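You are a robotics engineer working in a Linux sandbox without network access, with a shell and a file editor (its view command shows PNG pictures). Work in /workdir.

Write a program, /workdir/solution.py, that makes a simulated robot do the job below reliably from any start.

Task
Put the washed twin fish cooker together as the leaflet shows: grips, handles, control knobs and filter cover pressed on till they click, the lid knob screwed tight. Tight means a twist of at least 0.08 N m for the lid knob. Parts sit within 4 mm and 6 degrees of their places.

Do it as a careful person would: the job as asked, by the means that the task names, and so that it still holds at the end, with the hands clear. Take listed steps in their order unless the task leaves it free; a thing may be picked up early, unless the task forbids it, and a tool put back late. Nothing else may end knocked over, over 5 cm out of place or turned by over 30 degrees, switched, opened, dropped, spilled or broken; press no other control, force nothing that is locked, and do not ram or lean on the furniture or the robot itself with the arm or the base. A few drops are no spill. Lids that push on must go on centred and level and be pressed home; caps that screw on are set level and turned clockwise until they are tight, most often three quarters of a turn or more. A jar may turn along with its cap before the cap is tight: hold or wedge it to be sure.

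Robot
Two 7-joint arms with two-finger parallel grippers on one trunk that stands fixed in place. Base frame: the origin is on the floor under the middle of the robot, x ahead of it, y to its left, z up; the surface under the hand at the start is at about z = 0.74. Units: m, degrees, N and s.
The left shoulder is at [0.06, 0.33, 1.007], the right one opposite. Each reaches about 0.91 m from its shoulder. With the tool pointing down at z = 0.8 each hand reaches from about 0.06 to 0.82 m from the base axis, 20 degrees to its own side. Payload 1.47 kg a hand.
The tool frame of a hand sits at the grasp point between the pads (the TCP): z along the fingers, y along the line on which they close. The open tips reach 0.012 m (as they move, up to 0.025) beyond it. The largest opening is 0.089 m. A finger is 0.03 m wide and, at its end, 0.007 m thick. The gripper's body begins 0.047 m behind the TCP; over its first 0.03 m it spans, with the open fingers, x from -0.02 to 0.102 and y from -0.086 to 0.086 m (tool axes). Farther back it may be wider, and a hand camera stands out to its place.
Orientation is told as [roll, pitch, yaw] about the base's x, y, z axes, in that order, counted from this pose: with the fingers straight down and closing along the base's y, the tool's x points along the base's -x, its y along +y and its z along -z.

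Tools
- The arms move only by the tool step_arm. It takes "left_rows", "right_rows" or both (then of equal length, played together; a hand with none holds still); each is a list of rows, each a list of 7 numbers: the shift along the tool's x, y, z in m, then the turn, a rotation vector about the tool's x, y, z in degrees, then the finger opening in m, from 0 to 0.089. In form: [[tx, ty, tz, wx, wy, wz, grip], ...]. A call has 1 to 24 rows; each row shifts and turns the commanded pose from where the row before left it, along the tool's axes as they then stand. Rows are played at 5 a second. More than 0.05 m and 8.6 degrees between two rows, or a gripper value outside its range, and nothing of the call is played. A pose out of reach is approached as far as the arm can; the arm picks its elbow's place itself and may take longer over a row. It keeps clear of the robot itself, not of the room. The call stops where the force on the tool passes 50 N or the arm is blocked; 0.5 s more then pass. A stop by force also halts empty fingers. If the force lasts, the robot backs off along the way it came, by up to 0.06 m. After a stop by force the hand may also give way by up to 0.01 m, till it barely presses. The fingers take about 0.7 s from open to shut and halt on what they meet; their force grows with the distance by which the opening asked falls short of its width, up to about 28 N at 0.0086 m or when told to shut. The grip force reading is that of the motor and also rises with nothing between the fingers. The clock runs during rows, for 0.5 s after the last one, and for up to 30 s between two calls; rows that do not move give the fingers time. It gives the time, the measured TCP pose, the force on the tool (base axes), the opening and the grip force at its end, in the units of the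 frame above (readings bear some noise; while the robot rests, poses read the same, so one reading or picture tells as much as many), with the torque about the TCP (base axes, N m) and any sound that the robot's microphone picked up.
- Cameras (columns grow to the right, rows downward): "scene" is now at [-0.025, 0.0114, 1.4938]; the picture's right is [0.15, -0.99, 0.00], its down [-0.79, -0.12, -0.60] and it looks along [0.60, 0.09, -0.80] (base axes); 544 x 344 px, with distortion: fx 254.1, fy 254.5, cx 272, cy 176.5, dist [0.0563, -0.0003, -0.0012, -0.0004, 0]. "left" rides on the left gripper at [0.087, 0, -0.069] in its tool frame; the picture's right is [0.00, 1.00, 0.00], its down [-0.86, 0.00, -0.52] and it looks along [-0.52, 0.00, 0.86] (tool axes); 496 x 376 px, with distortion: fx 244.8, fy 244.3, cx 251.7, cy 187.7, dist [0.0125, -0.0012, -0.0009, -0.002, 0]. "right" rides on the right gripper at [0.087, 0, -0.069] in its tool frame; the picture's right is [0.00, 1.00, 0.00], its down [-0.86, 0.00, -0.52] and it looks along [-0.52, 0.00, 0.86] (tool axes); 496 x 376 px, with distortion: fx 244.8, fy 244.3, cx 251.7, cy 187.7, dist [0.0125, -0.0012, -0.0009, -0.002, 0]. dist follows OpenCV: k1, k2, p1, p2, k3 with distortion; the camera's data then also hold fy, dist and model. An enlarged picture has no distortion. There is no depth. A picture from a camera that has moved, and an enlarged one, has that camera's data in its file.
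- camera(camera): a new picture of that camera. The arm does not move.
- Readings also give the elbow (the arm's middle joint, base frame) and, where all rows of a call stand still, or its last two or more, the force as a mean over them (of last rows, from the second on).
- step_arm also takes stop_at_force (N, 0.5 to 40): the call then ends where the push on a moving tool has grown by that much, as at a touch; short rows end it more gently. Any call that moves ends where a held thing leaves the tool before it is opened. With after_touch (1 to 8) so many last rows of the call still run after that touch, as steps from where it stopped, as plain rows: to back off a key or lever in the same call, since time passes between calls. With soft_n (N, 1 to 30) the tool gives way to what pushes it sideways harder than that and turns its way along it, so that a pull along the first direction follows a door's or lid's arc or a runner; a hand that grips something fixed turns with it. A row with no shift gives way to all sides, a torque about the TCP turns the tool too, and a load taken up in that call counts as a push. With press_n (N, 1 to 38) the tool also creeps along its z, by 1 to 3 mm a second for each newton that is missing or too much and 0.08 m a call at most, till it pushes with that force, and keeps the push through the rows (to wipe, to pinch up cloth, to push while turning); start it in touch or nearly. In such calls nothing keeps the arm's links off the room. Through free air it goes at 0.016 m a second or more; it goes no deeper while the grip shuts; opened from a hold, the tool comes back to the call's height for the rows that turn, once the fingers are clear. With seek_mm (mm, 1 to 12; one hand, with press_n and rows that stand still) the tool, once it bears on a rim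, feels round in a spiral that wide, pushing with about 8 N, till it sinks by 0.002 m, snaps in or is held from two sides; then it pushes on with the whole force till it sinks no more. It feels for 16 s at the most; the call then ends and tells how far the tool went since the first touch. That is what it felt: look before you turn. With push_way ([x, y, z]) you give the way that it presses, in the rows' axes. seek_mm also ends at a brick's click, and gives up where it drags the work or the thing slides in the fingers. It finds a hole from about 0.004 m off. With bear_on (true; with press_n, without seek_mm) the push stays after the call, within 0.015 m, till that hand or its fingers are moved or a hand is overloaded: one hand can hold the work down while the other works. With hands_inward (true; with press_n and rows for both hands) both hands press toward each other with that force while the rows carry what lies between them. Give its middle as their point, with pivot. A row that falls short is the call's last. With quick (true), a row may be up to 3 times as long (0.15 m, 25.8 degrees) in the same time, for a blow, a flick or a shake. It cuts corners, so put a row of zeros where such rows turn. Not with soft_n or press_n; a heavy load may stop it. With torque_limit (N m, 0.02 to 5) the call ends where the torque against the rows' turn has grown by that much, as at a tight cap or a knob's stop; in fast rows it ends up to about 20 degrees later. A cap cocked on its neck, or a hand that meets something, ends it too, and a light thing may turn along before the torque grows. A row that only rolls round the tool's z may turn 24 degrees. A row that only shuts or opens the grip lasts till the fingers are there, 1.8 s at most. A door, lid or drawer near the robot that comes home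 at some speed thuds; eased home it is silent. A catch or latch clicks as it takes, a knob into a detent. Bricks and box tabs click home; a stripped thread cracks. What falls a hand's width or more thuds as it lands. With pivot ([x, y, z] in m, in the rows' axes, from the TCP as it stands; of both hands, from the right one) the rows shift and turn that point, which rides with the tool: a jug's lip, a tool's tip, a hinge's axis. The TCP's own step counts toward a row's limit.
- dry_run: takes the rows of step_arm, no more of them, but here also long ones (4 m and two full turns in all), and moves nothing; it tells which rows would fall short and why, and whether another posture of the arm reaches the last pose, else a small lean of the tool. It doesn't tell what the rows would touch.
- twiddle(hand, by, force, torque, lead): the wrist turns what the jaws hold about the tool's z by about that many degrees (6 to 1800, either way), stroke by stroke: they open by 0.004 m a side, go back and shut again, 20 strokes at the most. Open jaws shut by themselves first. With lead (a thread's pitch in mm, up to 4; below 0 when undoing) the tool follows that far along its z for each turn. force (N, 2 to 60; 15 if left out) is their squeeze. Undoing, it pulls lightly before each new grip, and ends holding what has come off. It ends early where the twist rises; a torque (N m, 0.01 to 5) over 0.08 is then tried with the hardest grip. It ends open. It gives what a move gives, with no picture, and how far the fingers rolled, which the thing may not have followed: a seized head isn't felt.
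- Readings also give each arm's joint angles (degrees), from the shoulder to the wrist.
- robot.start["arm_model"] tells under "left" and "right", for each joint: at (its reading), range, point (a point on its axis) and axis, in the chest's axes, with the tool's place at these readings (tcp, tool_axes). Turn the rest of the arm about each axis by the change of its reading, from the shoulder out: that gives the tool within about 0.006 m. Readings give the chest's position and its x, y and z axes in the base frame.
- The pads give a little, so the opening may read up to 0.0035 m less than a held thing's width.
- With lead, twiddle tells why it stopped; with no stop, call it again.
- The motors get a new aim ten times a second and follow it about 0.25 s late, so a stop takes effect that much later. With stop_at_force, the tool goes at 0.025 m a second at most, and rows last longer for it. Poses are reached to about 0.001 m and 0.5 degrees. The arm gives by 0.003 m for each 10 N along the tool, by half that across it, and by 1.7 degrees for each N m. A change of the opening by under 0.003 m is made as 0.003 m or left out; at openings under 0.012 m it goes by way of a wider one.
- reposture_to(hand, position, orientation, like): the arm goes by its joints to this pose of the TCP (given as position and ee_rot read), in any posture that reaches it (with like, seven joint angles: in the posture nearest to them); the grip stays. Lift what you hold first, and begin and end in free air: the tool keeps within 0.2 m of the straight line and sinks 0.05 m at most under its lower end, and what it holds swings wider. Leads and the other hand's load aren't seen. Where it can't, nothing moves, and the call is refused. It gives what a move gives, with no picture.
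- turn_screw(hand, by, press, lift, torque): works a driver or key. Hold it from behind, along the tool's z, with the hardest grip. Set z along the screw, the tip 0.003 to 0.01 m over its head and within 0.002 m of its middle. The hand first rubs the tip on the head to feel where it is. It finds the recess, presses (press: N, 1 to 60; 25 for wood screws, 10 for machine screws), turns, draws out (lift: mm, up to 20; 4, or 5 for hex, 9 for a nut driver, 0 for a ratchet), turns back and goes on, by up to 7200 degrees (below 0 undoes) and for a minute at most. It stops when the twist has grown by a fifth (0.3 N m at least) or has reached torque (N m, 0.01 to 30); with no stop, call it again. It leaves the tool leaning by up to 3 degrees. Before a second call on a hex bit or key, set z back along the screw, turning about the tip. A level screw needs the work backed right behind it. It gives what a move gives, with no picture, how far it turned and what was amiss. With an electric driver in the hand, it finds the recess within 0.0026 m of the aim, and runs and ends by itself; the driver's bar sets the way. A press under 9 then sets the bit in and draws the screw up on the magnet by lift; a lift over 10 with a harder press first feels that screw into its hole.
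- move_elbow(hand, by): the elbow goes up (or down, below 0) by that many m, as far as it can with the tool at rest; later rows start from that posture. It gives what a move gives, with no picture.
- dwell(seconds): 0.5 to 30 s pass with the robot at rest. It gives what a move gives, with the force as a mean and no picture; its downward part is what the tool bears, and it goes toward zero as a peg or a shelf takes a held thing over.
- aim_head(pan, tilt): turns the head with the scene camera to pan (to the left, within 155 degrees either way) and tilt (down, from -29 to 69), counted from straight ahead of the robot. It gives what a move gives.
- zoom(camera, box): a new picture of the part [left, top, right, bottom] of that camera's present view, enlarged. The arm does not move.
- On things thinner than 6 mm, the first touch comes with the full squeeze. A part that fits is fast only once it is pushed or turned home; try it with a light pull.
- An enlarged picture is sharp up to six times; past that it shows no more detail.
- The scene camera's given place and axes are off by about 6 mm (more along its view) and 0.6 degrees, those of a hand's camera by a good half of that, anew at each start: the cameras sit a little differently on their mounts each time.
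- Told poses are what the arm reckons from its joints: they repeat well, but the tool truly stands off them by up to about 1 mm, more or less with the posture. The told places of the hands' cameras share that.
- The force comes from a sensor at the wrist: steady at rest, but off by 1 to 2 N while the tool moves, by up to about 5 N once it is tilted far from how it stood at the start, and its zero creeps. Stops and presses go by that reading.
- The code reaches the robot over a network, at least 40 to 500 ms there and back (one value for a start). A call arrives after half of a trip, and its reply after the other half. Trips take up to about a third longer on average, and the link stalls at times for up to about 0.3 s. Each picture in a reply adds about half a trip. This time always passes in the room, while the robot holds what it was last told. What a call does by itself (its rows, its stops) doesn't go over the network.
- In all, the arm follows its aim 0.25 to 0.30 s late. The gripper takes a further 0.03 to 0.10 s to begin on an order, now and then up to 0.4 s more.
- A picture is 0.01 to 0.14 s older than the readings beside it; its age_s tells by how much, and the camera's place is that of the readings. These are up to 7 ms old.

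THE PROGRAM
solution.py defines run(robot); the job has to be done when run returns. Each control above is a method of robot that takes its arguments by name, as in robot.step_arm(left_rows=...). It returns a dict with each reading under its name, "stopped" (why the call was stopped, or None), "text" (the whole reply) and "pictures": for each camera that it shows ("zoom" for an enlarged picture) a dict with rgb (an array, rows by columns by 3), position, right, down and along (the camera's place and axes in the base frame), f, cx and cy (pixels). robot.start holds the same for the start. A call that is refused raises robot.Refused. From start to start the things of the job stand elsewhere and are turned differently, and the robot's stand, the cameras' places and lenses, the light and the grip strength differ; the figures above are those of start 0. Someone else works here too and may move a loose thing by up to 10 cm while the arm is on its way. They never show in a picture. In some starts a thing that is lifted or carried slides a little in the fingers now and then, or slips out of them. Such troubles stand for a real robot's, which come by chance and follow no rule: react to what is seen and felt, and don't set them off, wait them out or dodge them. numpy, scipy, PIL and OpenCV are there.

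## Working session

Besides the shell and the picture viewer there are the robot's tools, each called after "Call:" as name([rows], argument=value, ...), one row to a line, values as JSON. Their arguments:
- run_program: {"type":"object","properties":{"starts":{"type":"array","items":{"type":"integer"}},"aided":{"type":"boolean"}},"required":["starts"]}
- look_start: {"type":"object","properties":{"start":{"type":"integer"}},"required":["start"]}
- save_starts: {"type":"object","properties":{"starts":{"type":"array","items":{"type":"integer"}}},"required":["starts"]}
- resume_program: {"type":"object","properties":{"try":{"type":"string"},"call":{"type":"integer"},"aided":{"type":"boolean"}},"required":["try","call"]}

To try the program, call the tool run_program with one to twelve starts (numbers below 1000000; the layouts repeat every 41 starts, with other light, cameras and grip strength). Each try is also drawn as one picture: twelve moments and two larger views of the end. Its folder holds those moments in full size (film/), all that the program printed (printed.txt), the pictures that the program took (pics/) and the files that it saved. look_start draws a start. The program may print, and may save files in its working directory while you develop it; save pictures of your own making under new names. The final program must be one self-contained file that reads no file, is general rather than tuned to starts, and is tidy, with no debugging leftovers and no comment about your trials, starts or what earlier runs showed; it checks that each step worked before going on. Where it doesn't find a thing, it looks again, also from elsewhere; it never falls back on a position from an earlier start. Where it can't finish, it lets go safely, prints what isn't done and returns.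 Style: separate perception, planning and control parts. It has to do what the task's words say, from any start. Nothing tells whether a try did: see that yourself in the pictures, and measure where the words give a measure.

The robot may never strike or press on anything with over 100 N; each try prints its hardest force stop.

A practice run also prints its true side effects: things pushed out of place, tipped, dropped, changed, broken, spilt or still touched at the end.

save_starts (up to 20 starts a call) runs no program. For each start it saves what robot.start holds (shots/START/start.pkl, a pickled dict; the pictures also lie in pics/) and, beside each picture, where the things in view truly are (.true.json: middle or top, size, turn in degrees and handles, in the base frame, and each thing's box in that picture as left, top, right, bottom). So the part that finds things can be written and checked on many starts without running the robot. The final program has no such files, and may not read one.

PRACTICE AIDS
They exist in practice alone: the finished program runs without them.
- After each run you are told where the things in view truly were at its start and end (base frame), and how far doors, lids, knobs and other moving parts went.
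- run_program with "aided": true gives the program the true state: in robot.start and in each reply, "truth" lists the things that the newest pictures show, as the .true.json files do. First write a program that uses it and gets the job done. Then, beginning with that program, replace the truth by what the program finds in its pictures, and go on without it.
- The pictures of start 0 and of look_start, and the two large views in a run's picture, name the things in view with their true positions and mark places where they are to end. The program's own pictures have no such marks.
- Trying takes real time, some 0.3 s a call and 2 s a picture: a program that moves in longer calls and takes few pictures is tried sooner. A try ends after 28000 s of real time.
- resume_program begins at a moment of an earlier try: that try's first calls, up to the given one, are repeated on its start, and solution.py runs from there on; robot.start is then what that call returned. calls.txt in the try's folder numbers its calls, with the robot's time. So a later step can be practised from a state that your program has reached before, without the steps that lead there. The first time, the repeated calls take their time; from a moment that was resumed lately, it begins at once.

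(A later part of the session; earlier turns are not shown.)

```bash
cd /workdir; cat src/c_parts.py
```

```text
TABLE_TOP, MAT_TOP = 0.740, 0.748
ROUND = 1e-6


def housing_shape():
    s = Shape(3)
    outer, inner = centred(236.6, 197.6, 6), centred(229.2, 189.1, 4)
    s.prism(outer, 16, 125, 1.2, foot=False, crease=True)
    s.prism(inner[::-1], 20, 125, 1.2, foot=False, crease=True)
    s.walls(outer, inner, 16, 125)
    s.prism(centred(242.9, 204.4, 5), 6.2, 17.1, 4.0, shade=1)
    s.solid(-120, 120, -100, 100, 0, 14)
    s.block(-58.8, 58.8, 99, 154.7, 8, 94.6, 1, shade=1)
    s.tint(DARK, (-20, 0, 20), (120, 140), 94)
    for side in (-1, 1):
        s.post(side * 40.2, 131.7, 8.3, 94.6, 110, foot=False)
        s.paint(circle(1.8, side * 40.2, 131.7, 6), 115.3, 0)
        s.block(*sorted((side * 119, side * 149.7)), -59.0, 18.7, 81.7, 90.0, 0.7, crease=True)
        for y in (-45.7, 4.4):
            s.post(side * 140.0, y, 7.1, 90.0, 103.6, 0.5, foot=False, crease=True)
    holder, hollow = rectangle(119.2, 161.9, 44.1, 95.9, 4), rectangle(123.3, 159.5, 46.8, 93.6, 1.5)
    s.prism(holder, 61.4, 80.4, 1.2, shade=1)
    s.prism(hollow[::-1], 64, 80.4, 0.5, foot=False, crease=True)
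    s.walls(holder, hollow, 61.4, 80.4)
    s.solid(120, 162, 44, 96, 62, 64)
    return s


def pot_shape():
    s = Shape(4)
    flange, wall, inner = centred(245.4, 205.5), centred(225, 183.5, 7), centred(217, 177, 5)
    s.prism(flange, 98, 100)
    s.prism(inner[::-1], 0, 100, 0.5, foot=False, crease=True)
    s.prism(wall, 0, 98, 1.5, shade=1)
    s.walls(flange, inner, 98, 100)
    s.walls(wall, inner, 0, 98)
    s.solid(-109, 109, -89, 89, 0, 3)
    s.tint(DARK, (-60, 0, 60), (-40, 40), 3)
    return s


def heater_shape():
    s = Shape(3)
    s.block(-64.6, 64.6, 64.6, 112, 82.4, 128.2, 1.5, shade=1)
    s.solid(-64.6, 64.6, 64.6, 112, 63, 82.4)
    s.tint(DARK, (-58, -12, 12, 58), (72, 104), 128)
    for side in (-1, 1):
        s.post(side * 38, 88.2, 6, 128.2, 138, 0.8, foot=False, crease=True)
        for angle in range(-30, 211, 30):
            s.paint(rectangle(17, 22.2, -1.2, 1.2) @ turn(UP, angle)[:2, :2].T + (side * 38, 88.2), 128.2, -1)
        bends = [(21, 72, 108.5), (21, 32.4, 108.5), (21, 32.4, 10.2), (21, 2.7, 10.2), (82, 2.7, 10.2),
                 (82, -109, 10.2), (28, -109, 10.2), (28, -37, 10.2), (0, -37, 10.2)]
        s.tube(np.array(bends) * (side, 1, 1), 7.4, 10, 1)
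        s.solid(side * 82 - 2, side * 82 + 2, -60, -50, 0, 8)
    return s


def pointer_shape():
    s = Shape(0.7)
    s.paint(rectangle(-1, 1, -13, -3), 17, 1)
    return s


def knob_shape(colour):
    s = Shape(2)
    s.post(0, 0, 30, 0, 10.8, 0.5)
    s.post(0, 0, 29, 10.8, 17, 2, foot=False)
    s.paint(rectangle(-1, 1, -13, -3), 17, 1)
    s.tint(colour, (-7, 7), (-5, 0, 5), 14)
    return s


def guard_shape():
    s = Shape(4)
    s.prism(centred(200, 139.4), 0, 3, 0.5)
    s.solid(-100, 100, -70, 70, 0, 2.5)
    for slot in range(16):
        s.prism(centred(6.5, 132, 0, (slot - 7.5) * 11.8)[::-1], 0, 4, foot=False)
    s.block(-1.7, 1.7, -29.5, 29.5, 3, 59, 0.5, foot=False)
    return s


def basket_shape():
    s = Shape(3)
    rim, inner = centred(90.3, 130.1, 4), centred(86.3, 126.1, 1)
    s.prism(rim, 56, 59, 0.5)
    s.prism(inner[::-1], 56, 59, 0.5)
    s.walls(rim, inner, 0, 59)
    s.solid(-44, 44, -64, 64, 0, 2)
    s.block(-11.4, 11.4, -101.6, -63.6, 80, 83.4, 0.3)
    s.block(-11.4, 11.4, -66.6, -63.6, 59, 80, 0.3, foot=False)
    s.block(-3.9, 3.9, -94.7, -80.7, 83.4, 93.8, 1, foot=False, crease=True)
    return s


def lid_shape():
    s = Shape(3)
    half = [(35.7, -102.7), (35.7, -69.7), (70.3, -69.7), (70.3, -102.7), (122.7, -102.7), (122.7, 102.7),
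            (33.5, 102.7), (33.5, 65.7)]
    s.prism(np.vstack([half, np.array(half)[::-1] * (-1, 1)]), 6.7, 10.5, 0.5)
    s.solid(-122.7, 122.7, -69.7, 65.7, 6.7, 10.5)
    s.solid(-35.7, 35.7, -102.7, -69.7, 6.7, 10.5)
    s.solid(-100, 100, -60, 60, 0, 6.7)
    for side in (-1, 1):
        s.solid(*sorted((side * 70.3, side * 122.7)), -102.7, -69.7, 6.7, 10.5)
        s.solid(*sorted((side * 33.5, side * 122.7)), 65.7, 102.7, 6.7, 10.5)
        frame = [(33, 25), (12.3, 25), (12.3, 22), (30, 22), (30, -22), (12.3, -22), (12.3, -25), (33, -25)]
        s.prism(np.array(frame) * side + (0, 22), 10.5, 28.9, 0.3, shade=1)
        s.solid(*sorted((side * 30, side * 33)), -3, 47, 10.5, 28.9)
        for y in (-3, 44):
            s.solid(*sorted((side * 12.3, side * 33)), y, y + 3, 10.5, 28.9)
    for slot in range(6):
        s.paint(centred(3.9, 31.8, 0, (slot - 2.5) * 8.4, 22), 10.5, 1)
    s.post(0, -41.8, 5.8, 10.5, 21.7, 0.8, foot=False, crease=True)
    s.tint(GREY, (-90, -55, 55, 90), (-50, 0, 50), 10)
    return s


def cup_shape():
    s = Shape(2)
    outer, inner = centred(32.7, 42.5, 4), centred(27, 36.7, 1.5)
    s.prism(outer, 0, 40, 1.2)
    s.prism(inner[::-1], 0, 40, 1, foot=False)
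    s.solid(-16, 16, -21, 21, 0, 39)
    s.tint(ORANGE, (-10, 0, 10), (-15, 0, 15), 32)
    return s


def grip_shape():
    s = Shape(2)
    s.block(-11.5, 11.5, -41.7, 41.7, 0, 14, 0.3, shade=1)
    s.block(-11.5, 11.5, -41.7, 41.7, 14, 23.4, 3, shade=1, foot=False)
    s.tint(DARK, (-5, 5), (-34, -17, 0, 17, 34), 18)
    return s


def handle_shape():
    s = Shape(2)
    s.block(-11.7, 11.7, 30.6, 60.2, 0, 17.7, 1.2, shade=1)
    s.block(-10.8, 10.8, -59, 30.6, 1.2, 16.4, 3)
    s.tint(DARK, (-5, 5), (38, 45, 52), 14)
    s.tint(RED, (-4, 4), (-50, -33, -15, 2, 20), 13)
    return s


def filter_shape(colour):
    s = Shape(2)
    s.block(-28.4, 28.4, -20.3, 20.3, 0, 8.8, 0.8, shade=1 if colour == DARK else 0)
    s.tint(colour, (-22, -8, 8, 22), (-14, 0, 14), 8)
    return s


def cover_shape():
    s = Shape(2)
    s.block(-36.8, 36.8, -28.8, 28.8, 0, 12, 1, shade=1)
    for slot in range(7):
        s.paint(centred(4.3, 38.3, 0, (slot - 3) * 8.7), 12, -1)
    s.tint(DARK, (-28, -10, 10, 28), (-24, 24), 11)
    return s


def lid_knob_shape():
    s = Shape(1.5)
    s.post(0, 0, 33.4, 15.2, 28.2, 2, shade=1)
    s.post(0, 0, 17.5, 0, 15.2, 0.5, shade=1)
    s.tint(DARK, (-9, 0, 9), (-9, 0, 9), 21.5)
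    return s


def fingers_shape():
    """The wide open fingers in the tool's frame."""
    s = Shape(1.5)
    for side in (-1, 1):
        s.block(-14.7, 14.7, *sorted((side * 44.5, side * 52.2)), -23, 11.4, shade=1, foot=False)
        s.solid(-16, 16, *sorted((side * 47, side * 58)), -30, -4)
    return s


def slab_shape(width, depth, thickness, colour):
    s = Shape(8)
    s.prism(centred(width, depth), 0, thickness, foot=False)
    s.solid(-width / 2, width / 2, -depth / 2, depth / 2, 0, thickness)
    xs, ys = np.linspace(12 - width / 2, width / 2 - 12, 12), np.linspace(12 - depth / 2, depth / 2 - 12, 12)
    s.tint(colour, xs, ys[[0, -1]], thickness)
    s.tint(colour, xs[[0, -1]], ys, thickness)
    return s


def block_shape(*boxes):
    s = Shape(8)
    for box in boxes:
        s.solid(*box)
    return s


@dataclass(frozen=True)
class Pinch:
    """Two opposite faces for the pads, in mm. At yaw 0 they face along the thing's y.

    A slanted pinch holds a heavy thing by its flange, with the outer fingertip as a prop under it.
    """
    centre: tuple
    yaw: float
    width: float
    length: float
    height: float
    slant: float = 0.0


def round_pinches(z, diameter, height):
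    return [Pinch((0, 0, z), yaw, diameter, 4, height) for yaw in range(0, 180, 30)]


def box_pinches(z, width, depth, height):
    return [Pinch((0, 0, z), 0, depth, min(width, 30), height), Pinch((0, 0, z), 90, width, min(depth, 30), height)]


@dataclass(eq=False)
class Kind:
    """A sort of thing. The period is the turn after which it is the same again.

    The rests are the turns about its x axis in which it may lie, the yaws a range that it is known to face in.
    """
    name: str
    shape: Shape
    period: float
    pinches: list = ()
    count: int = 1
    rests: tuple = (0,)
    floors: tuple = (MAT_TOP, TABLE_TOP)
    yaws: tuple = ()
    pointer: bool = False
    fixed: bool = False

    def at_rest(self, place):
        """The pose turned into the nearest attitude in which the thing can lie on a level surface."""
        up, angles = place[2, :3], np.radians(self.rests)[:, None]
        ups = np.vstack([np.cos(angles) * UP + np.sin(angles) * unit(up * (1, 1, 0)), np.eye(3), -np.eye(3)])
        return stood(place, ups[(ups @ up).argmax()])


TABLE = Kind("table", slab_shape(800, 1500, 30, WOOD), 180, floors=(TABLE_TOP - 30 * MM,), yaws=(-8, 8), fixed=True)
WIDE_MAT = Kind("wide mat", slab_shape(370, 450, 8, LIGHT), 180, count=2, floors=(TABLE_TOP,), yaws=(-15, 15), fixed=True)
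NARROW_MAT = Kind("narrow mat", slab_shape(109, 439, 8, BLUE), 180, floors=(TABLE_TOP,), yaws=(-15, 15), fixed=True)
LEAFLET = Kind("leaflet", slab_shape(420, 297, 2, LIGHT), 360, rests=(60,), floors=(TABLE_TOP,), yaws=(-130, -50), fixed=True)
WALL = Kind("wall", block_shape((-1500, 1500, -1000, -750, -710, 1500), (400, 650, -1000, 1500, -710, 1500)), 360)
UNSEEN = Kind("unseen things", block_shape((-400, 400, -750, 750, 30, 210), (220, 400, -750, 750, 210, 300)), 360)
FINGERS = Kind("fingers", fingers_shape(), 360)
POINTER = Kind("pointer", pointer_shape(), 360)
STAND = Kind("heater stand", block_shape((-68, 68, 61, 115, 0, 64)), 360)
HOUSING = Kind("housing", housing_shape(), 360, floors=(TABLE_TOP,))
POT = Kind("pot", pot_shape(), 180, [Pinch((0, side * 87.3, 81.4), 0, 14, 30, 14, -25 * side) for side in (-1, 1)])
HEATER = Kind("heater", heater_shape(), 360, [Pinch((0, 88, 113), 0, 48, 30, 30)])
LID = Kind("lid", lid_shape(), 360, [Pinch((0, 22, 20), 90, 66, 30, 18)])
GUARD = Kind("guard", guard_shape(), 180, [Pinch((0, 0, 47), 90, 4, 30, 24)])
BASKET = Kind("basket", basket_shape(), 360, [Pinch((0, -61, 73), 90, 24, 30, 20)], 2)
HANDLE = Kind("handle", handle_shape(), 360,
              [Pinch((0, 45, 9), 90, 24, 30, 18), Pinch((0, 8, 9), 90, 22, 30, 16), Pinch((0, -30, 9), 90, 22, 30, 16)], 2)
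GRIP = Kind("side grip", grip_shape(), 180, box_pinches(12, 24, 84, 24), 2)
COVER = Kind("filter cover", cover_shape(), 180, box_pinches(6, 74, 58, 12))
CUP = Kind("drip cup", cup_shape(), 180, box_pinches(31, 33, 43, 18))
GREASE_FILTER = Kind("grease filter", filter_shape(LIGHT), 180, box_pinches(4.5, 57, 41, 9))
CHARCOAL_FILTER = Kind("charcoal filter", filter_shape(DARK), 180, box_pinches(4.5, 57, 41, 9))
RED_KNOB = Kind("red knob", knob_shape(RED), 360, round_pinches(8.5, 30, 17), pointer=True)
WHITE_KNOB = Kind("white knob", knob_shape(LIGHT), 360, round_pinches(8.5, 30, 17), pointer=True)
LID_KNOB = Kind("lid knob", lid_knob_shape(), ROUND, round_pinches(21.5, 34, 13) + round_pinches(7.5, 18, 15),
                rests=(0, 180, 62))
PARTS = [HOUSING, POT, HEATER, LID, GUARD, BASKET, HANDLE, COVER, GRIP, CUP, CHARCOAL_FILTER, GREASE_FILTER,
         RED_KNOB, WHITE_KNOB, LID_KNOB]

BULKY, FLOATING = (POT, HEATER, GUARD, BASKET, LID), (POT, GUARD, BASKET, LID)
RESTS, CLICKS, SCREWS = "rests", "clicks", "screws"


@dataclass(frozen=True)
class Step:
    """One part and its seat in the frame of its base, in mm.

    At entry over the seat it meets pins or a rim. Where the fingers can't follow, it is let go at drop over the seat.
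    """
    part: Kind
    base: Kind
    seat: tuple
    entry: float
    joint: str = RESTS
    which: int = 0
    drop: float = 0.0

    @property
    def hover(self):
        return (self.entry - self.drop + 10) * MM


STEPS = [
    Step(CUP, HOUSING, (141.5, 70, 64), 16),
    Step(GRIP, HOUSING, (-140, -20, 90), 13, CLICKS),
    Step(GRIP, HOUSING, (140, -20, 90), 13, CLICKS),
    Step(POT, HOUSING, (0, 0, 28), 30),
    Step(HEATER, HOUSING, (0, 44, 32), 20),
    Step(RED_KNOB, HEATER, (-38, 88, 128), 10, CLICKS),
    Step(WHITE_KNOB, HEATER, (38, 88, 128), 10, CLICKS),
    Step(GUARD, HOUSING, (0, -5, 46), 5),
    Step(BASKET, HOUSING, (-53, -9, 49), 5),
    Step(BASKET, HOUSING, (53, -9, 49), 5),
    Step(HANDLE, BASKET, (0, -131.7, 83), 11, CLICKS, 0),
    Step(HANDLE, BASKET, (0, -131.7, 83), 11, CLICKS, 1),
    Step(LID, HOUSING, (0, 0, 121), 7),
    Step(GREASE_FILTER, LID, (0, 22, 10.6), 18, drop=19),
    Step(CHARCOAL_FILTER, LID, (0, 22, 19.6), 9, drop=10),
    Step(LID_KNOB, LID, (0, -42, 11), 11, SCREWS),
    Step(COVER, LID, (0, 22, 22), 7, CLICKS),
]

DOWN = pose(rotation=np.diag([-1.0, 1.0, -1.0]))
WIDEST = 0.089


def tip_reach(opening):
    """How far the fingertips stand beyond the TCP."""
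    return np.interp(opening / MM, (0, 15, 30, 45, 60, 75, 89), (24.4, 25.3, 25.2, 23.7, 21.5, 17.4, 12.6)) * MM


def gripper_boxes(opening):
    """The gripper in the tool's frame. The first two boxes are the pads."""
    tip, half = tip_reach(opening) / MM, opening / 2 / MM
    pairs = [(15, half, half + 7.5, tip - 40, tip), (9, half + 7, half + 12, tip - 40, tip - 8),
             (14, half, half + 22, tip - 62, tip - 33), (9, 40, 58 + 0.63 * half, -92, -42)]
    boxes = [(-x, x, *sorted((side * y0, side * y1)), z0, z1) for x, y0, y1, z0, z1 in pairs for side in (-1, 1)]
    boxes += [(-24, 24, -52, 52, -150, -47), (-53, -24, -20, 20, -122, -82), (24, 72, -8, 8, -125, -75),
              (68, 104, -15, 15, -98, -55), (-48, 48, -48, 48, -260, -150)]
    return np.reshape(boxes, (-1, 3, 2)).transpose(0, 2, 1) * MM


class Thing:
    """One thing in the room. It moves along with its base, which is another thing, a hand or None.

    Its seat is where it belongs in the frame of its base, once it has been mounted.
    """

    def __init__(self, kind, place):
        self.kind, self.base, self.offset = kind, None, place
        self.seat, self.failed = None, []

    @property
    def pose(self):
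        return self.offset if self.base is None else self.base.pose @ self.offset

    @pose.setter
    def pose(self, place):
        self.offset = place if self.base is None else inverse(self.base.pose) @ place

    @property
    def boxes(self):
        return self.kind.shape.boxes

    @property
    def hull(self):
        """One box round all of its boxes."""
        return np.array([[self.boxes[:, 0].min(0), self.boxes[:, 1].max(0)]])

    @property
    def corners(self):
        return apply(self.pose, corners(self.boxes).reshape(-1, 3))

    @property
    def middle(self):
        points = self.corners
        return (points.min(0) + points.max(0)) / 2

    @property
    def root(self):
        return self.base.root if isinstance(self.base, Thing) else self

    def attach(self, base):
        place, self.base = self.pose, base
        self.pose = place

    @contextlib.contextmanager
    def supposed_at(self, place):
        base, offset = self.base, self.offset
        self.base, self.offset = None, place
        try:
            yield
        finally:
            self.base, self.offset = base, offset

    def borne_by(self, things):
        """The first of the things that is this one or bears it, if any."""
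        if self in things:
            return self
        return self.base.borne_by(things) if isinstance(self.base, Thing) else None

    def failures(self, grasp):
        """A cost for being like the grasps that have failed on it."""
        return sum(3 * (gap(grasp.hold, hold)[1] < 25) for hold in self.failed)


def merged(thing, riders):
    """One kind for a thing together with what is mounted on it."""
    shape = Shape(0)
    for rider in riders:
        part, place = rider.kind.shape, inverse(thing.pose) @ rider.pose
        ways = (part.rows[:, 3:12].reshape(-1, 3) @ place[:3, :3].T).reshape(-1, 9)
        shape.rows = np.vstack([shape.rows, np.c_[apply(place, part.rows[:, :3]), ways, part.rows[:, 12:]]])
        shape.boxes = np.vstack([shape.boxes, np.sort(apply(place, part.boxes), 1)])
    return Kind(thing.kind.name, shape, 360, floors=thing.kind.floors)
```

```bash
cd /workdir; cat src/b_shape.py src/d_vision.py
```

```text
# ======================================================================================
# Models: what each thing looks like, the room it takes, where it is held and where it goes
# ======================================================================================

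DARK, GREY, LIGHT, RED, ORANGE, BLUE, WOOD = range(7)


def rectangle(x0, x1, y0, y1, corner=0.0):
    """A counter-clockwise outline, with rounded corners if asked."""
    if not corner:
        return np.array([(x1, y1), (x0, y1), (x0, y0), (x1, y0)], float)
    centres = rectangle(x0 + corner, x1 - corner, y0 + corner, y1 - corner)
    angles = np.radians(90 * np.arange(4)[:, None] + np.linspace(0, 90, 4))
    return (centres[:, None] + corner * np.stack([np.cos(angles), np.sin(angles)], -1)).reshape(-1, 2)


def centred(width, depth, corner=0.0, x=0.0, y=0.0):
    return rectangle(x - width / 2, x + width / 2, y - depth / 2, y + depth / 2, corner)


def circle(radius, x=0.0, y=0.0, count=24):
    angles = np.linspace(0, 2 * np.pi, count, endpoint=False)
    return np.c_[x + radius * np.cos(angles), y + radius * np.sin(angles)]


class Shape:
    """Points along a thing's edges, coloured spots, and boxes that fill it. Given in mm, kept in m.

    A point lies on the axis of its edge's rounding and knows the two faces that meet there.
    Its shade is +1 where the thing is darker than what shows beyond the edge, -1 where it is
    lighter and 0 where that depends on the light.
    """

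    def __init__(self, spacing):
        self.spacing = spacing
        self.rows = np.zeros((0, 15))
        self.boxes = np.zeros((0, 2, 3))
        self.spots, self.colours = np.zeros((0, 3)), np.zeros(0, int)

    def line(self, start, end, face_a, face_b, radius=0.0, shade=0, crease=False):
        start, end = np.asarray(start, float), np.asarray(end, float)
        count = max(1, int(np.linalg.norm(end - start) / self.spacing + 0.537))
        points = start + (np.arange(count)[:, None] + 0.5) / count * (end - start)
        rest = np.r_[unit(end - start), face_a, face_b, radius * MM, shade, crease]
        self.rows = np.vstack([self.rows, np.c_[points * MM, np.tile(rest, (count, 1))]])

    def prism(self, outline, z0, z1, radius=0.0, shade=0, crease=False, foot=True):
        """The edges of an upright prism; a clockwise outline gives those of a hole."""
        along = unit(np.roll(outline, -1, 0) - outline)
        out = np.c_[along[:, 1], -along[:, 0], np.zeros(len(outline))]
        before = np.roll(out, 1, 0)
        inset = outline - radius * ((out + before) / (1 + (out * before).sum(1, keepdims=True)))[:, :2]
        for a, b, face, previous in zip(inset, np.roll(inset, -1, 0), out, before):
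            self.line([*a, z1 - radius], [*b, z1 - radius], face, UP, radius, shade, crease)
            if foot:
                self.line([*a, z0 + radius], [*b, z0 + radius], face, -UP, radius, shade)
            if np.cross(previous, face)[2] > 0 and z1 - z0 > 2 * radius + self.spacing:
                self.line([*a, z0 + radius], [*a, z1 - radius], previous, face, radius, shade)

    def block(self, x0, x1, y0, y1, z0, z1, radius=0.0, **style):
        self.prism(rectangle(x0, x1, y0, y1, radius * 1.01), z0, z1, radius, **style)
        self.solid(x0, x1, y0, y1, z0, z1)

    def post(self, x, y, diameter, z0, z1, radius=0.0, **style):
        self.prism(circle(diameter / 2, x, y, 24 if diameter > 12 else 12), z0, z1, radius, **style)
        for a, b in ((0.46, 0.19), (0.35, 0.35), (0.19, 0.46)):
            self.solid(x - a * diameter, x + a * diameter, y - b * diameter, y + b * diameter, z0, z1)

    def paint(self, outline, z, shade):
        """The border of a mark on a level face."""
        for a, b in zip(outline, np.roll(outline, -1, 0)):
            out = unit(np.array([b[1] - a[1], a[0] - b[0], 0.0]))
            self.line([*a, z], [*b, z], unit(UP + 0.05 * out), UP, 0.0, shade, True)

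    def tube(self, points, diameter, bend, shade=0):
        """The straight runs of a tube whose runs follow the axes."""
        for a, b in itertools.pairwise(np.array(points, float)):
            along = unit(b - a)
            u = np.roll(np.abs(along), 1)
            v = np.cross(along, u)
            for face_a, face_b in ((u, v), (v, -u), (-u, -v), (-v, u)):
                self.line(a + bend * along, b - bend * along, face_a, face_b, diameter / 2, shade)
            self.solid(*np.c_[np.minimum(a, b) - 0.35 * diameter, np.maximum(a, b) + 0.35 * diameter].ravel())

    def tint(self, colour, xs, ys, z):
        spots = np.array(list(itertools.product(xs, ys, [z]))) * MM
        self.spots, self.colours = np.vstack([self.spots, spots]), np.r_[self.colours, [colour] * len(spots)]

    def solid(self, x0, x1, y0, y1, z0, z1):
        self.boxes = np.vstack([self.boxes, np.array([[[x0, y0, z0], [x1, y1, z1]]]) * MM])

    def walls(self, outer, inner, z0, z1):
        """Fills the room between two rectangles."""
        (x0, y0), (x1, y1) = outer.min(0), outer.max(0)
        (u0, v0), (u1, v1) = inner.min(0), inner.max(0)
        for box in ((x0, u0, v0, v1), (u1, x1, v0, v1), (u0, u1, y0, v0), (u0, u1, v1, y1)):
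            self.solid(*box, z0, z1)


def corners(boxes):
    """The eight corners of each box."""
    return boxes[:, np.array(list(itertools.product((0, 1), repeat=3))), np.arange(3)]



# ======================================================================================
# Perception: finding the things in pictures and measuring their poses
# ======================================================================================


def camera_pose(picture):
    axes = Rotation.from_matrix(np.array([picture["right"], picture["down"], picture["along"]]).T)
    return pose(picture["position"], axes.as_matrix())


class Camera:
    """A camera whose pose on its carrier starts as told and is then calibrated."""

    def __init__(self, picture, carrier):
        self.pose = inverse(carrier) @ camera_pose(picture)
        self.f = picture["f"]
        self.size = np.array(picture["rgb"].shape[1::-1])
        self.centre = np.array([picture["cx"], picture["cy"]])

    def box_around(self, points, carrier):
        """The part of the picture to enlarge for these points; None if that would gain little."""
        local = apply(inverse(carrier @ self.pose), points)
        pixels = self.centre + self.f * local[:, :2] / np.maximum(local[:, 2:], 1e-3)
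        low, high = pixels.min(0), pixels.max(0)
        share = max(((high - low + 40) / self.size).max(), 0.25)
        if share > 0.8:
            return None
        corner = np.clip((low + high - share * self.size) / 2, 0, (1 - share) * self.size)
        return np.r_[corner, corner + share * self.size].round().astype(int).tolist()


class View:
    """A picture as a pinhole camera, with the (boxes, pose) of what was in its way."""

    def __init__(self, picture, camera, carrier, blockers=()):
        self.camera, self.carrier, self.blockers = camera, carrier, list(blockers)
        rgb = np.ascontiguousarray(picture["rgb"])
        self.f = picture["f"]
        self.centre = np.array([picture["cx"], picture["cy"]]) - 0.5
        self.size = np.array(rgb.shape[1::-1])
        self.pinhole = np.array([[self.f, 0, self.centre[0]], [0, self.f, self.centre[1]], [0, 0, 1]])
        self.whole = "dist" in picture
        if self.whole:
            lens = self.pinhole.copy()
            lens[1, 1] = picture.get("fy", self.f)
            maps = cv2.initUndistortRectifyMap(lens, np.array(picture["dist"], float), None, self.pinhole,
                                               rgb.shape[1::-1], cv2.CV_32FC1)
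            rgb = cv2.remap(rgb, *maps, cv2.INTER_CUBIC, borderMode=cv2.BORDER_REPLICATE)
        self.rgb = rgb
        self.smooth = cv2.GaussianBlur(np.sqrt(rgb.astype(np.float32) + 8) * 16, (0, 0), 0.8)
        self.white = np.percentile(rgb.mean(2), 85)
        self.place()

    def place(self, error=np.zeros(6)):
        self.pose = nudged(self.carrier @ self.camera.pose, error)
        self.eye = self.pose[:3, 3]

    def in_carrier(self):
        """The same view in its carrier's frame, with nothing in its way."""
        view = copy.copy(self)
        view.carrier, view.blockers = np.eye(4), []
        view.place()
        return view

    def project(self, points):
        """Pixels and depths of points."""
        local = (np.asarray(points) - self.eye) @ self.pose[:3, :3]
        depth = np.maximum(local[..., 2:], 1e-3)
        return self.centre + self.f * local[..., :2] / depth, depth[..., 0]

    def inside(self, pixels, margin=3):
        return ((pixels >= margin) & (pixels <= self.size - 1 - margin)).all(-1)

    def shows(self, points, others=()):
        """Which points are in the picture and behind nothing."""
        pixels, depths = self.project(points)
        result = self.inside(pixels) & (depths > 0.02)
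        for boxes, place in self.blockers + [(thing.boxes, thing.pose) for thing in others]:
            back = inverse(place)
            result[result] = ~hidden(apply(back, points[result]), apply(back, self.eye), boxes)
        return result

    def sample(self, image, pixels):
        pixels = pixels.astype(np.float32)
        return cv2.remap(image, pixels[..., 0], pixels[..., 1], cv2.INTER_LINEAR, borderMode=cv2.BORDER_REPLICATE)

    def gradient(self, pixels, normals):
        """How a shift in the room moves a point at unit depth along a direction of the picture."""
        slant = -((pixels - self.centre) * normals).sum(-1, keepdims=True)
        return np.concatenate([self.f * normals, slant], -1) @ self.pose[:3, :3].T


def hidden(points, eye, boxes, shrink=0.0):
    """Which points lie behind one of the boxes."""
    if not len(points):
        return np.zeros(0, bool)
    low, high = np.minimum(points.min(0), eye), np.maximum(points.max(0), eye)
    boxes = boxes[((boxes[:, 1] > low) & (boxes[:, 0] < high)).all(1)]
    inset = np.minimum(shrink, 0.4 * (boxes[:, 1] - boxes[:, 0]))
    slope = 1 / ((eye - points) + 1e-12)[:, None]
    a = (boxes[:, 0] + inset - points[:, None]) * slope
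    b = (boxes[:, 1] - inset - points[:, None]) * slope
    enter, leave = np.minimum(a, b).max(2), np.maximum(a, b).min(2)
    return ((enter < leave) & (leave > 0) & (enter < 1)).any(1)


def ramp(values, zero, one):
    return np.clip((values - zero) / (one - zero), 0, 1)


def colour_classes(rgb, white):
    """How well colours fit each of the named ones, from 0 to 1."""
    rgb = rgb.astype(np.float32) + 10
    light = rgb.mean(-1) / (white + 10)
    green, blue = rgb[..., 1] / rgb[..., 0], rgb[..., 2] / rgb[..., 0]
    plain = ramp(rgb.min(-1) / rgb.max(-1), 0.55, 0.75)
    return np.stack([ramp(light, 0.65, 0.45) * ramp(green, 0.5, 0.7),
                     ramp(light, 0.25, 0.4) * plain,
                     ramp(light, 0.65, 0.9) * plain,
                     ramp(green, 0.62, 0.48) * ramp(blue / green, 0.6, 0.75),
                     ramp(blue, 0.45, 0.32) * ramp(blue / green, 0.75, 0.6),
                     ramp(blue, 1.2, 1.45),
                     ramp(blue, 0.78, 0.68) * ramp(green, 0.6, 0.7)], -1).astype(np.float32)


def showing_edges(shape, eye):
    """The edge points that show from an eye in the shape's frame: rows, places, outward directions, shades."""
    to_eye = unit(eye - shape.rows[:, :3])
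    along, a, b = ((shape.rows[:, i:i + 3] * to_eye).sum(1) for i in (3, 6, 9))
    shown = ((a > 0) != (b > 0)) | ((shape.rows[:, 14] > 0) & (np.minimum(a, b) > 0.15))
    shown &= np.abs(along) < 0.97
    rows, inner = shape.rows[shown], (np.minimum(a, b) > 0)[shown, None]
    face_a, face_b = rows[:, 6:9], rows[:, 9:12]
    across = unit(np.cross(rows[:, 3:6], to_eye[shown]))
    across *= np.sign(dot(across, face_a + np.where(inner, -face_b, face_b)))
    points = rows[:, :3] + rows[:, 12:13] * np.where(inner, unit(face_a + face_b), across)
    shades = np.where((inner & (dot(face_a, face_b) < 0.9))[:, 0], 0, rows[:, 13])
    keep = ~hidden(points + 0.4 * MM * across, eye, shape.boxes, 0.3 * MM)
    return rows[keep], points[keep], across[keep], shades[keep]


class Edges:
    """The edge points of a thing that a view should show."""

    def __init__(self, thing, view, others):
        self.thing, self.view, place = thing, view, thing.pose
        rows, points, across, shades = showing_edges(thing.kind.shape, apply(inverse(place), view.eye))
        keep = view.shows(apply(place, points), [other for other in others if other is not thing])
        self.local, self.along, self.across, self.shades = points[keep], rows[keep, 3:6], across[keep], shades[keep]

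    def measure(self, reach):
        """Looks across each point for the picture's edge, within the reach.

        Returns the points, their gradients, the edges' offsets and how much each is to be trusted.
        """
        view, place = self.view, self.thing.pose
        points = apply(place, self.local)
        pixels, depths = view.project(points)
        along, outward = (view.project(apply(place, self.local + 1e-4 * way))[0] - pixels
                          for way in (self.along, self.across))
        along = unit(along)
        normals = along[:, ::-1] * (1, -1)
        normals *= np.sign(dot(normals, outward))
        scale = view.f / depths
        reaches = np.clip(reach * scale, 1.6, 40)[:, None]
        steps = np.arange(-np.ceil(reaches.max()) - 2, np.ceil(reaches.max()) + 3)
        line = pixels[:, None] + steps[:, None] * normals[:, None]
        before, on, after = (view.sample(view.smooth, line + k * along[:, None]) for k in (-1.5, 0, 1.5))
        profile = (before + on + after) / 3
        slope, askew = (profile[:, 2:] - profile[:, :-2]) / 2, (after - before)[:, 1:-1] / 3
        strength = np.sqrt((slope ** 2).mean(2))
        straight = ramp(np.sqrt((askew ** 2).mean(2)) / (strength + 1e-3), 0.8, 0.35)[:, 1:-1]
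        strength *= np.where(slope.mean(2) * self.shades[:, None] < -0.3 * strength, 0.2, 1.0)
        left, middle, right, steps = strength[:, :-2], strength[:, 1:-1], strength[:, 2:], steps[2:-2]
        near = steps / reaches
        merit = np.sqrt(middle) * np.exp(-0.7 * near ** 2) * straight
        merit *= (middle >= left) & (middle > right) & (np.abs(near) <= 1)
        best = (np.arange(len(merit)), merit.argmax(1))
        bend = np.minimum(left[best] - 2 * middle[best] + right[best], -1e-6)
        offsets = steps[best[1]] + np.clip((left[best] - right[best]) / (2 * bend), -0.5, 0.5)
        trust = (merit[best] > 0) * straight[best] * ramp(middle[best], 0.8, 3.5)
        trust *= ramp((offsets / reaches[:, 0]) ** 2, 1, 0) ** 2
        noise = 3 * np.hypot(0.5, 0.3 * MM * scale)
        return points, view.gradient(pixels, normals) / (depths * noise)[:, None], offsets / noise, trust


def doubt(across, up, tilt, spin):
    """How far a pose may be off: sideways and up in mm, in tilt and spin in degrees. As an information matrix."""
    return np.diag(np.r_[np.array([across, across, up]) * MM, np.radians([tilt, tilt, spin])] ** -2.0)


def doubt_at_pads(place, tool, width, shifts, turns):
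    """The doubt of a pose, given in mm and degrees along the tool's axes for the point between the pads."""
    pads = apply(tool, (0, 0, tip_reach(width) - 0.008)) - place[:3, 3]
    to_tool = block_diag(tool[:3, :3].T, tool[:3, :3].T)
    to_tool[:3, 3:] = tool[:3, :3].T @ np.cross(np.eye(3), pads).T
    return to_tool.T @ np.diag(np.r_[np.array(shifts) * MM, np.radians(turns)] ** -2.0) @ to_tool


VAST, WIDE, NARROW = (12, 10, 8, 6, 4, 3, 2, 1.5, 1), (6, 5, 4, 3, 2, 1.5, 1, 1), (2.5, 2, 1.5, 1, 1)


def fit(doubts, views, things, reaches):
    """Moves the keys of doubts till the edges of the things meet those in the views.

    A key is a camera, or a thing that moves with its riders. Returns the share of each thing's edges that was found.
    """
    columns = {item: np.arange(6 * i, 6 * i + 6) for i, item in enumerate([*doubts, *views])}
    prior = block_diag(*doubts.values(), *[doubt(0.5, 0.5, 0.07, 0.07)] * len(views))
    starts, state = {item: item.pose for item in doubts}, np.zeros(len(prior))
    movers = [item for item in doubts if isinstance(item, Thing)]
    for number, reach in enumerate(reaches):
        if number % 3 == 0:
            sights = [(bearer, Edges(rider, view, things)) for rider in dict.fromkeys([*movers, *things])
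                      if (bearer := rider.borne_by(movers)) for view in views]
            sights = [(thing, edges) for thing, edges in sights if len(edges.local) > 3]
        matrix, vector, found = prior.copy(), -prior @ state, {thing: [np.zeros(4)] for thing in movers}
        for thing, edges in sights:
            view = edges.view
            points, gradients, offsets, trust = edges.measure(reach * MM)
            by_view = -np.c_[gradients, np.cross(points - view.eye, gradients)]
            blocks = {thing: np.c_[gradients, np.cross(points - thing.pose[:3, 3], gradients)], view: by_view}
            if view.camera in doubts:
                blocks[view.camera] = (by_view.reshape(-1, 3) @ view.carrier[:3, :3]).reshape(-1, 6)
            jacobian, index = np.hstack(list(blocks.values())), np.concatenate([columns[item] for item in blocks])
            matrix[np.ix_(index, index)] += jacobian.T @ (jacobian * trust[:, None])
            vector[index] += jacobian.T @ (offsets * trust)
            found[thing].append(trust)
        state += np.linalg.solve(matrix, vector)
        for item in doubts:
            item.pose = nudged(starts[item], state[columns[item]])
        for view in views:
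            view.place(state[columns[view]])
    for view in views:
        view.place()
    return {thing: np.concatenate(trusts).mean() for thing, trusts in found.items()}


def fit_best(thing, guesses, views, things):
    """Fits a thing from each guess (pose, doubt, reaches, handicap) and keeps the best. Returns its share found."""
    results = []
    for thing.pose, its_doubt, reaches, handicap in guesses:
        share = fit({thing: its_doubt}, views, things, reaches)[thing]
        results.append((share * (1 - handicap), share, thing.pose))
    _, share, thing.pose = max(results, key=lambda result: result[0])
    return share


def calibrate_on_fingers(camera, views):
    """Finds where a hand's camera sits from the open fingers in its views."""
    fingers, views = Thing(FINGERS, np.eye(4)), [view.in_carrier() for view in views]
    doubts = {fingers: doubt(0.01, 0.01, 0.01, 0.01), camera: doubt(4, 4, 0.3, 0.3)}
    told, results = camera.pose, []
    for shift in (0, -5, 5):
        camera.pose = shifted(told, (shift * MM, 0, 0))
        for view in views:
            view.place()
        results.append((fit(doubts, views, [], VAST)[fingers], camera.pose))
    camera.pose = max(results, key=lambda result: result[0])[1]


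def colour_match(thing, views, things):
    """How well the thing's spots show their colours, from 0 to 1."""
    shape, matches = thing.kind.shape, [np.full(1, 0.5)]
    if not len(shape.spots):
        return 1.0
    points = apply(thing.pose, shape.spots)
    for view in views:
        classes = colour_classes(view.sample(view.rgb, view.project(points)[0][None])[0], view.white)
        shown = view.shows(points, [other for other in things if other is not thing])
        matches.append(classes[shown, shape.colours[shown]])
    return np.concatenate(matches).mean()
```

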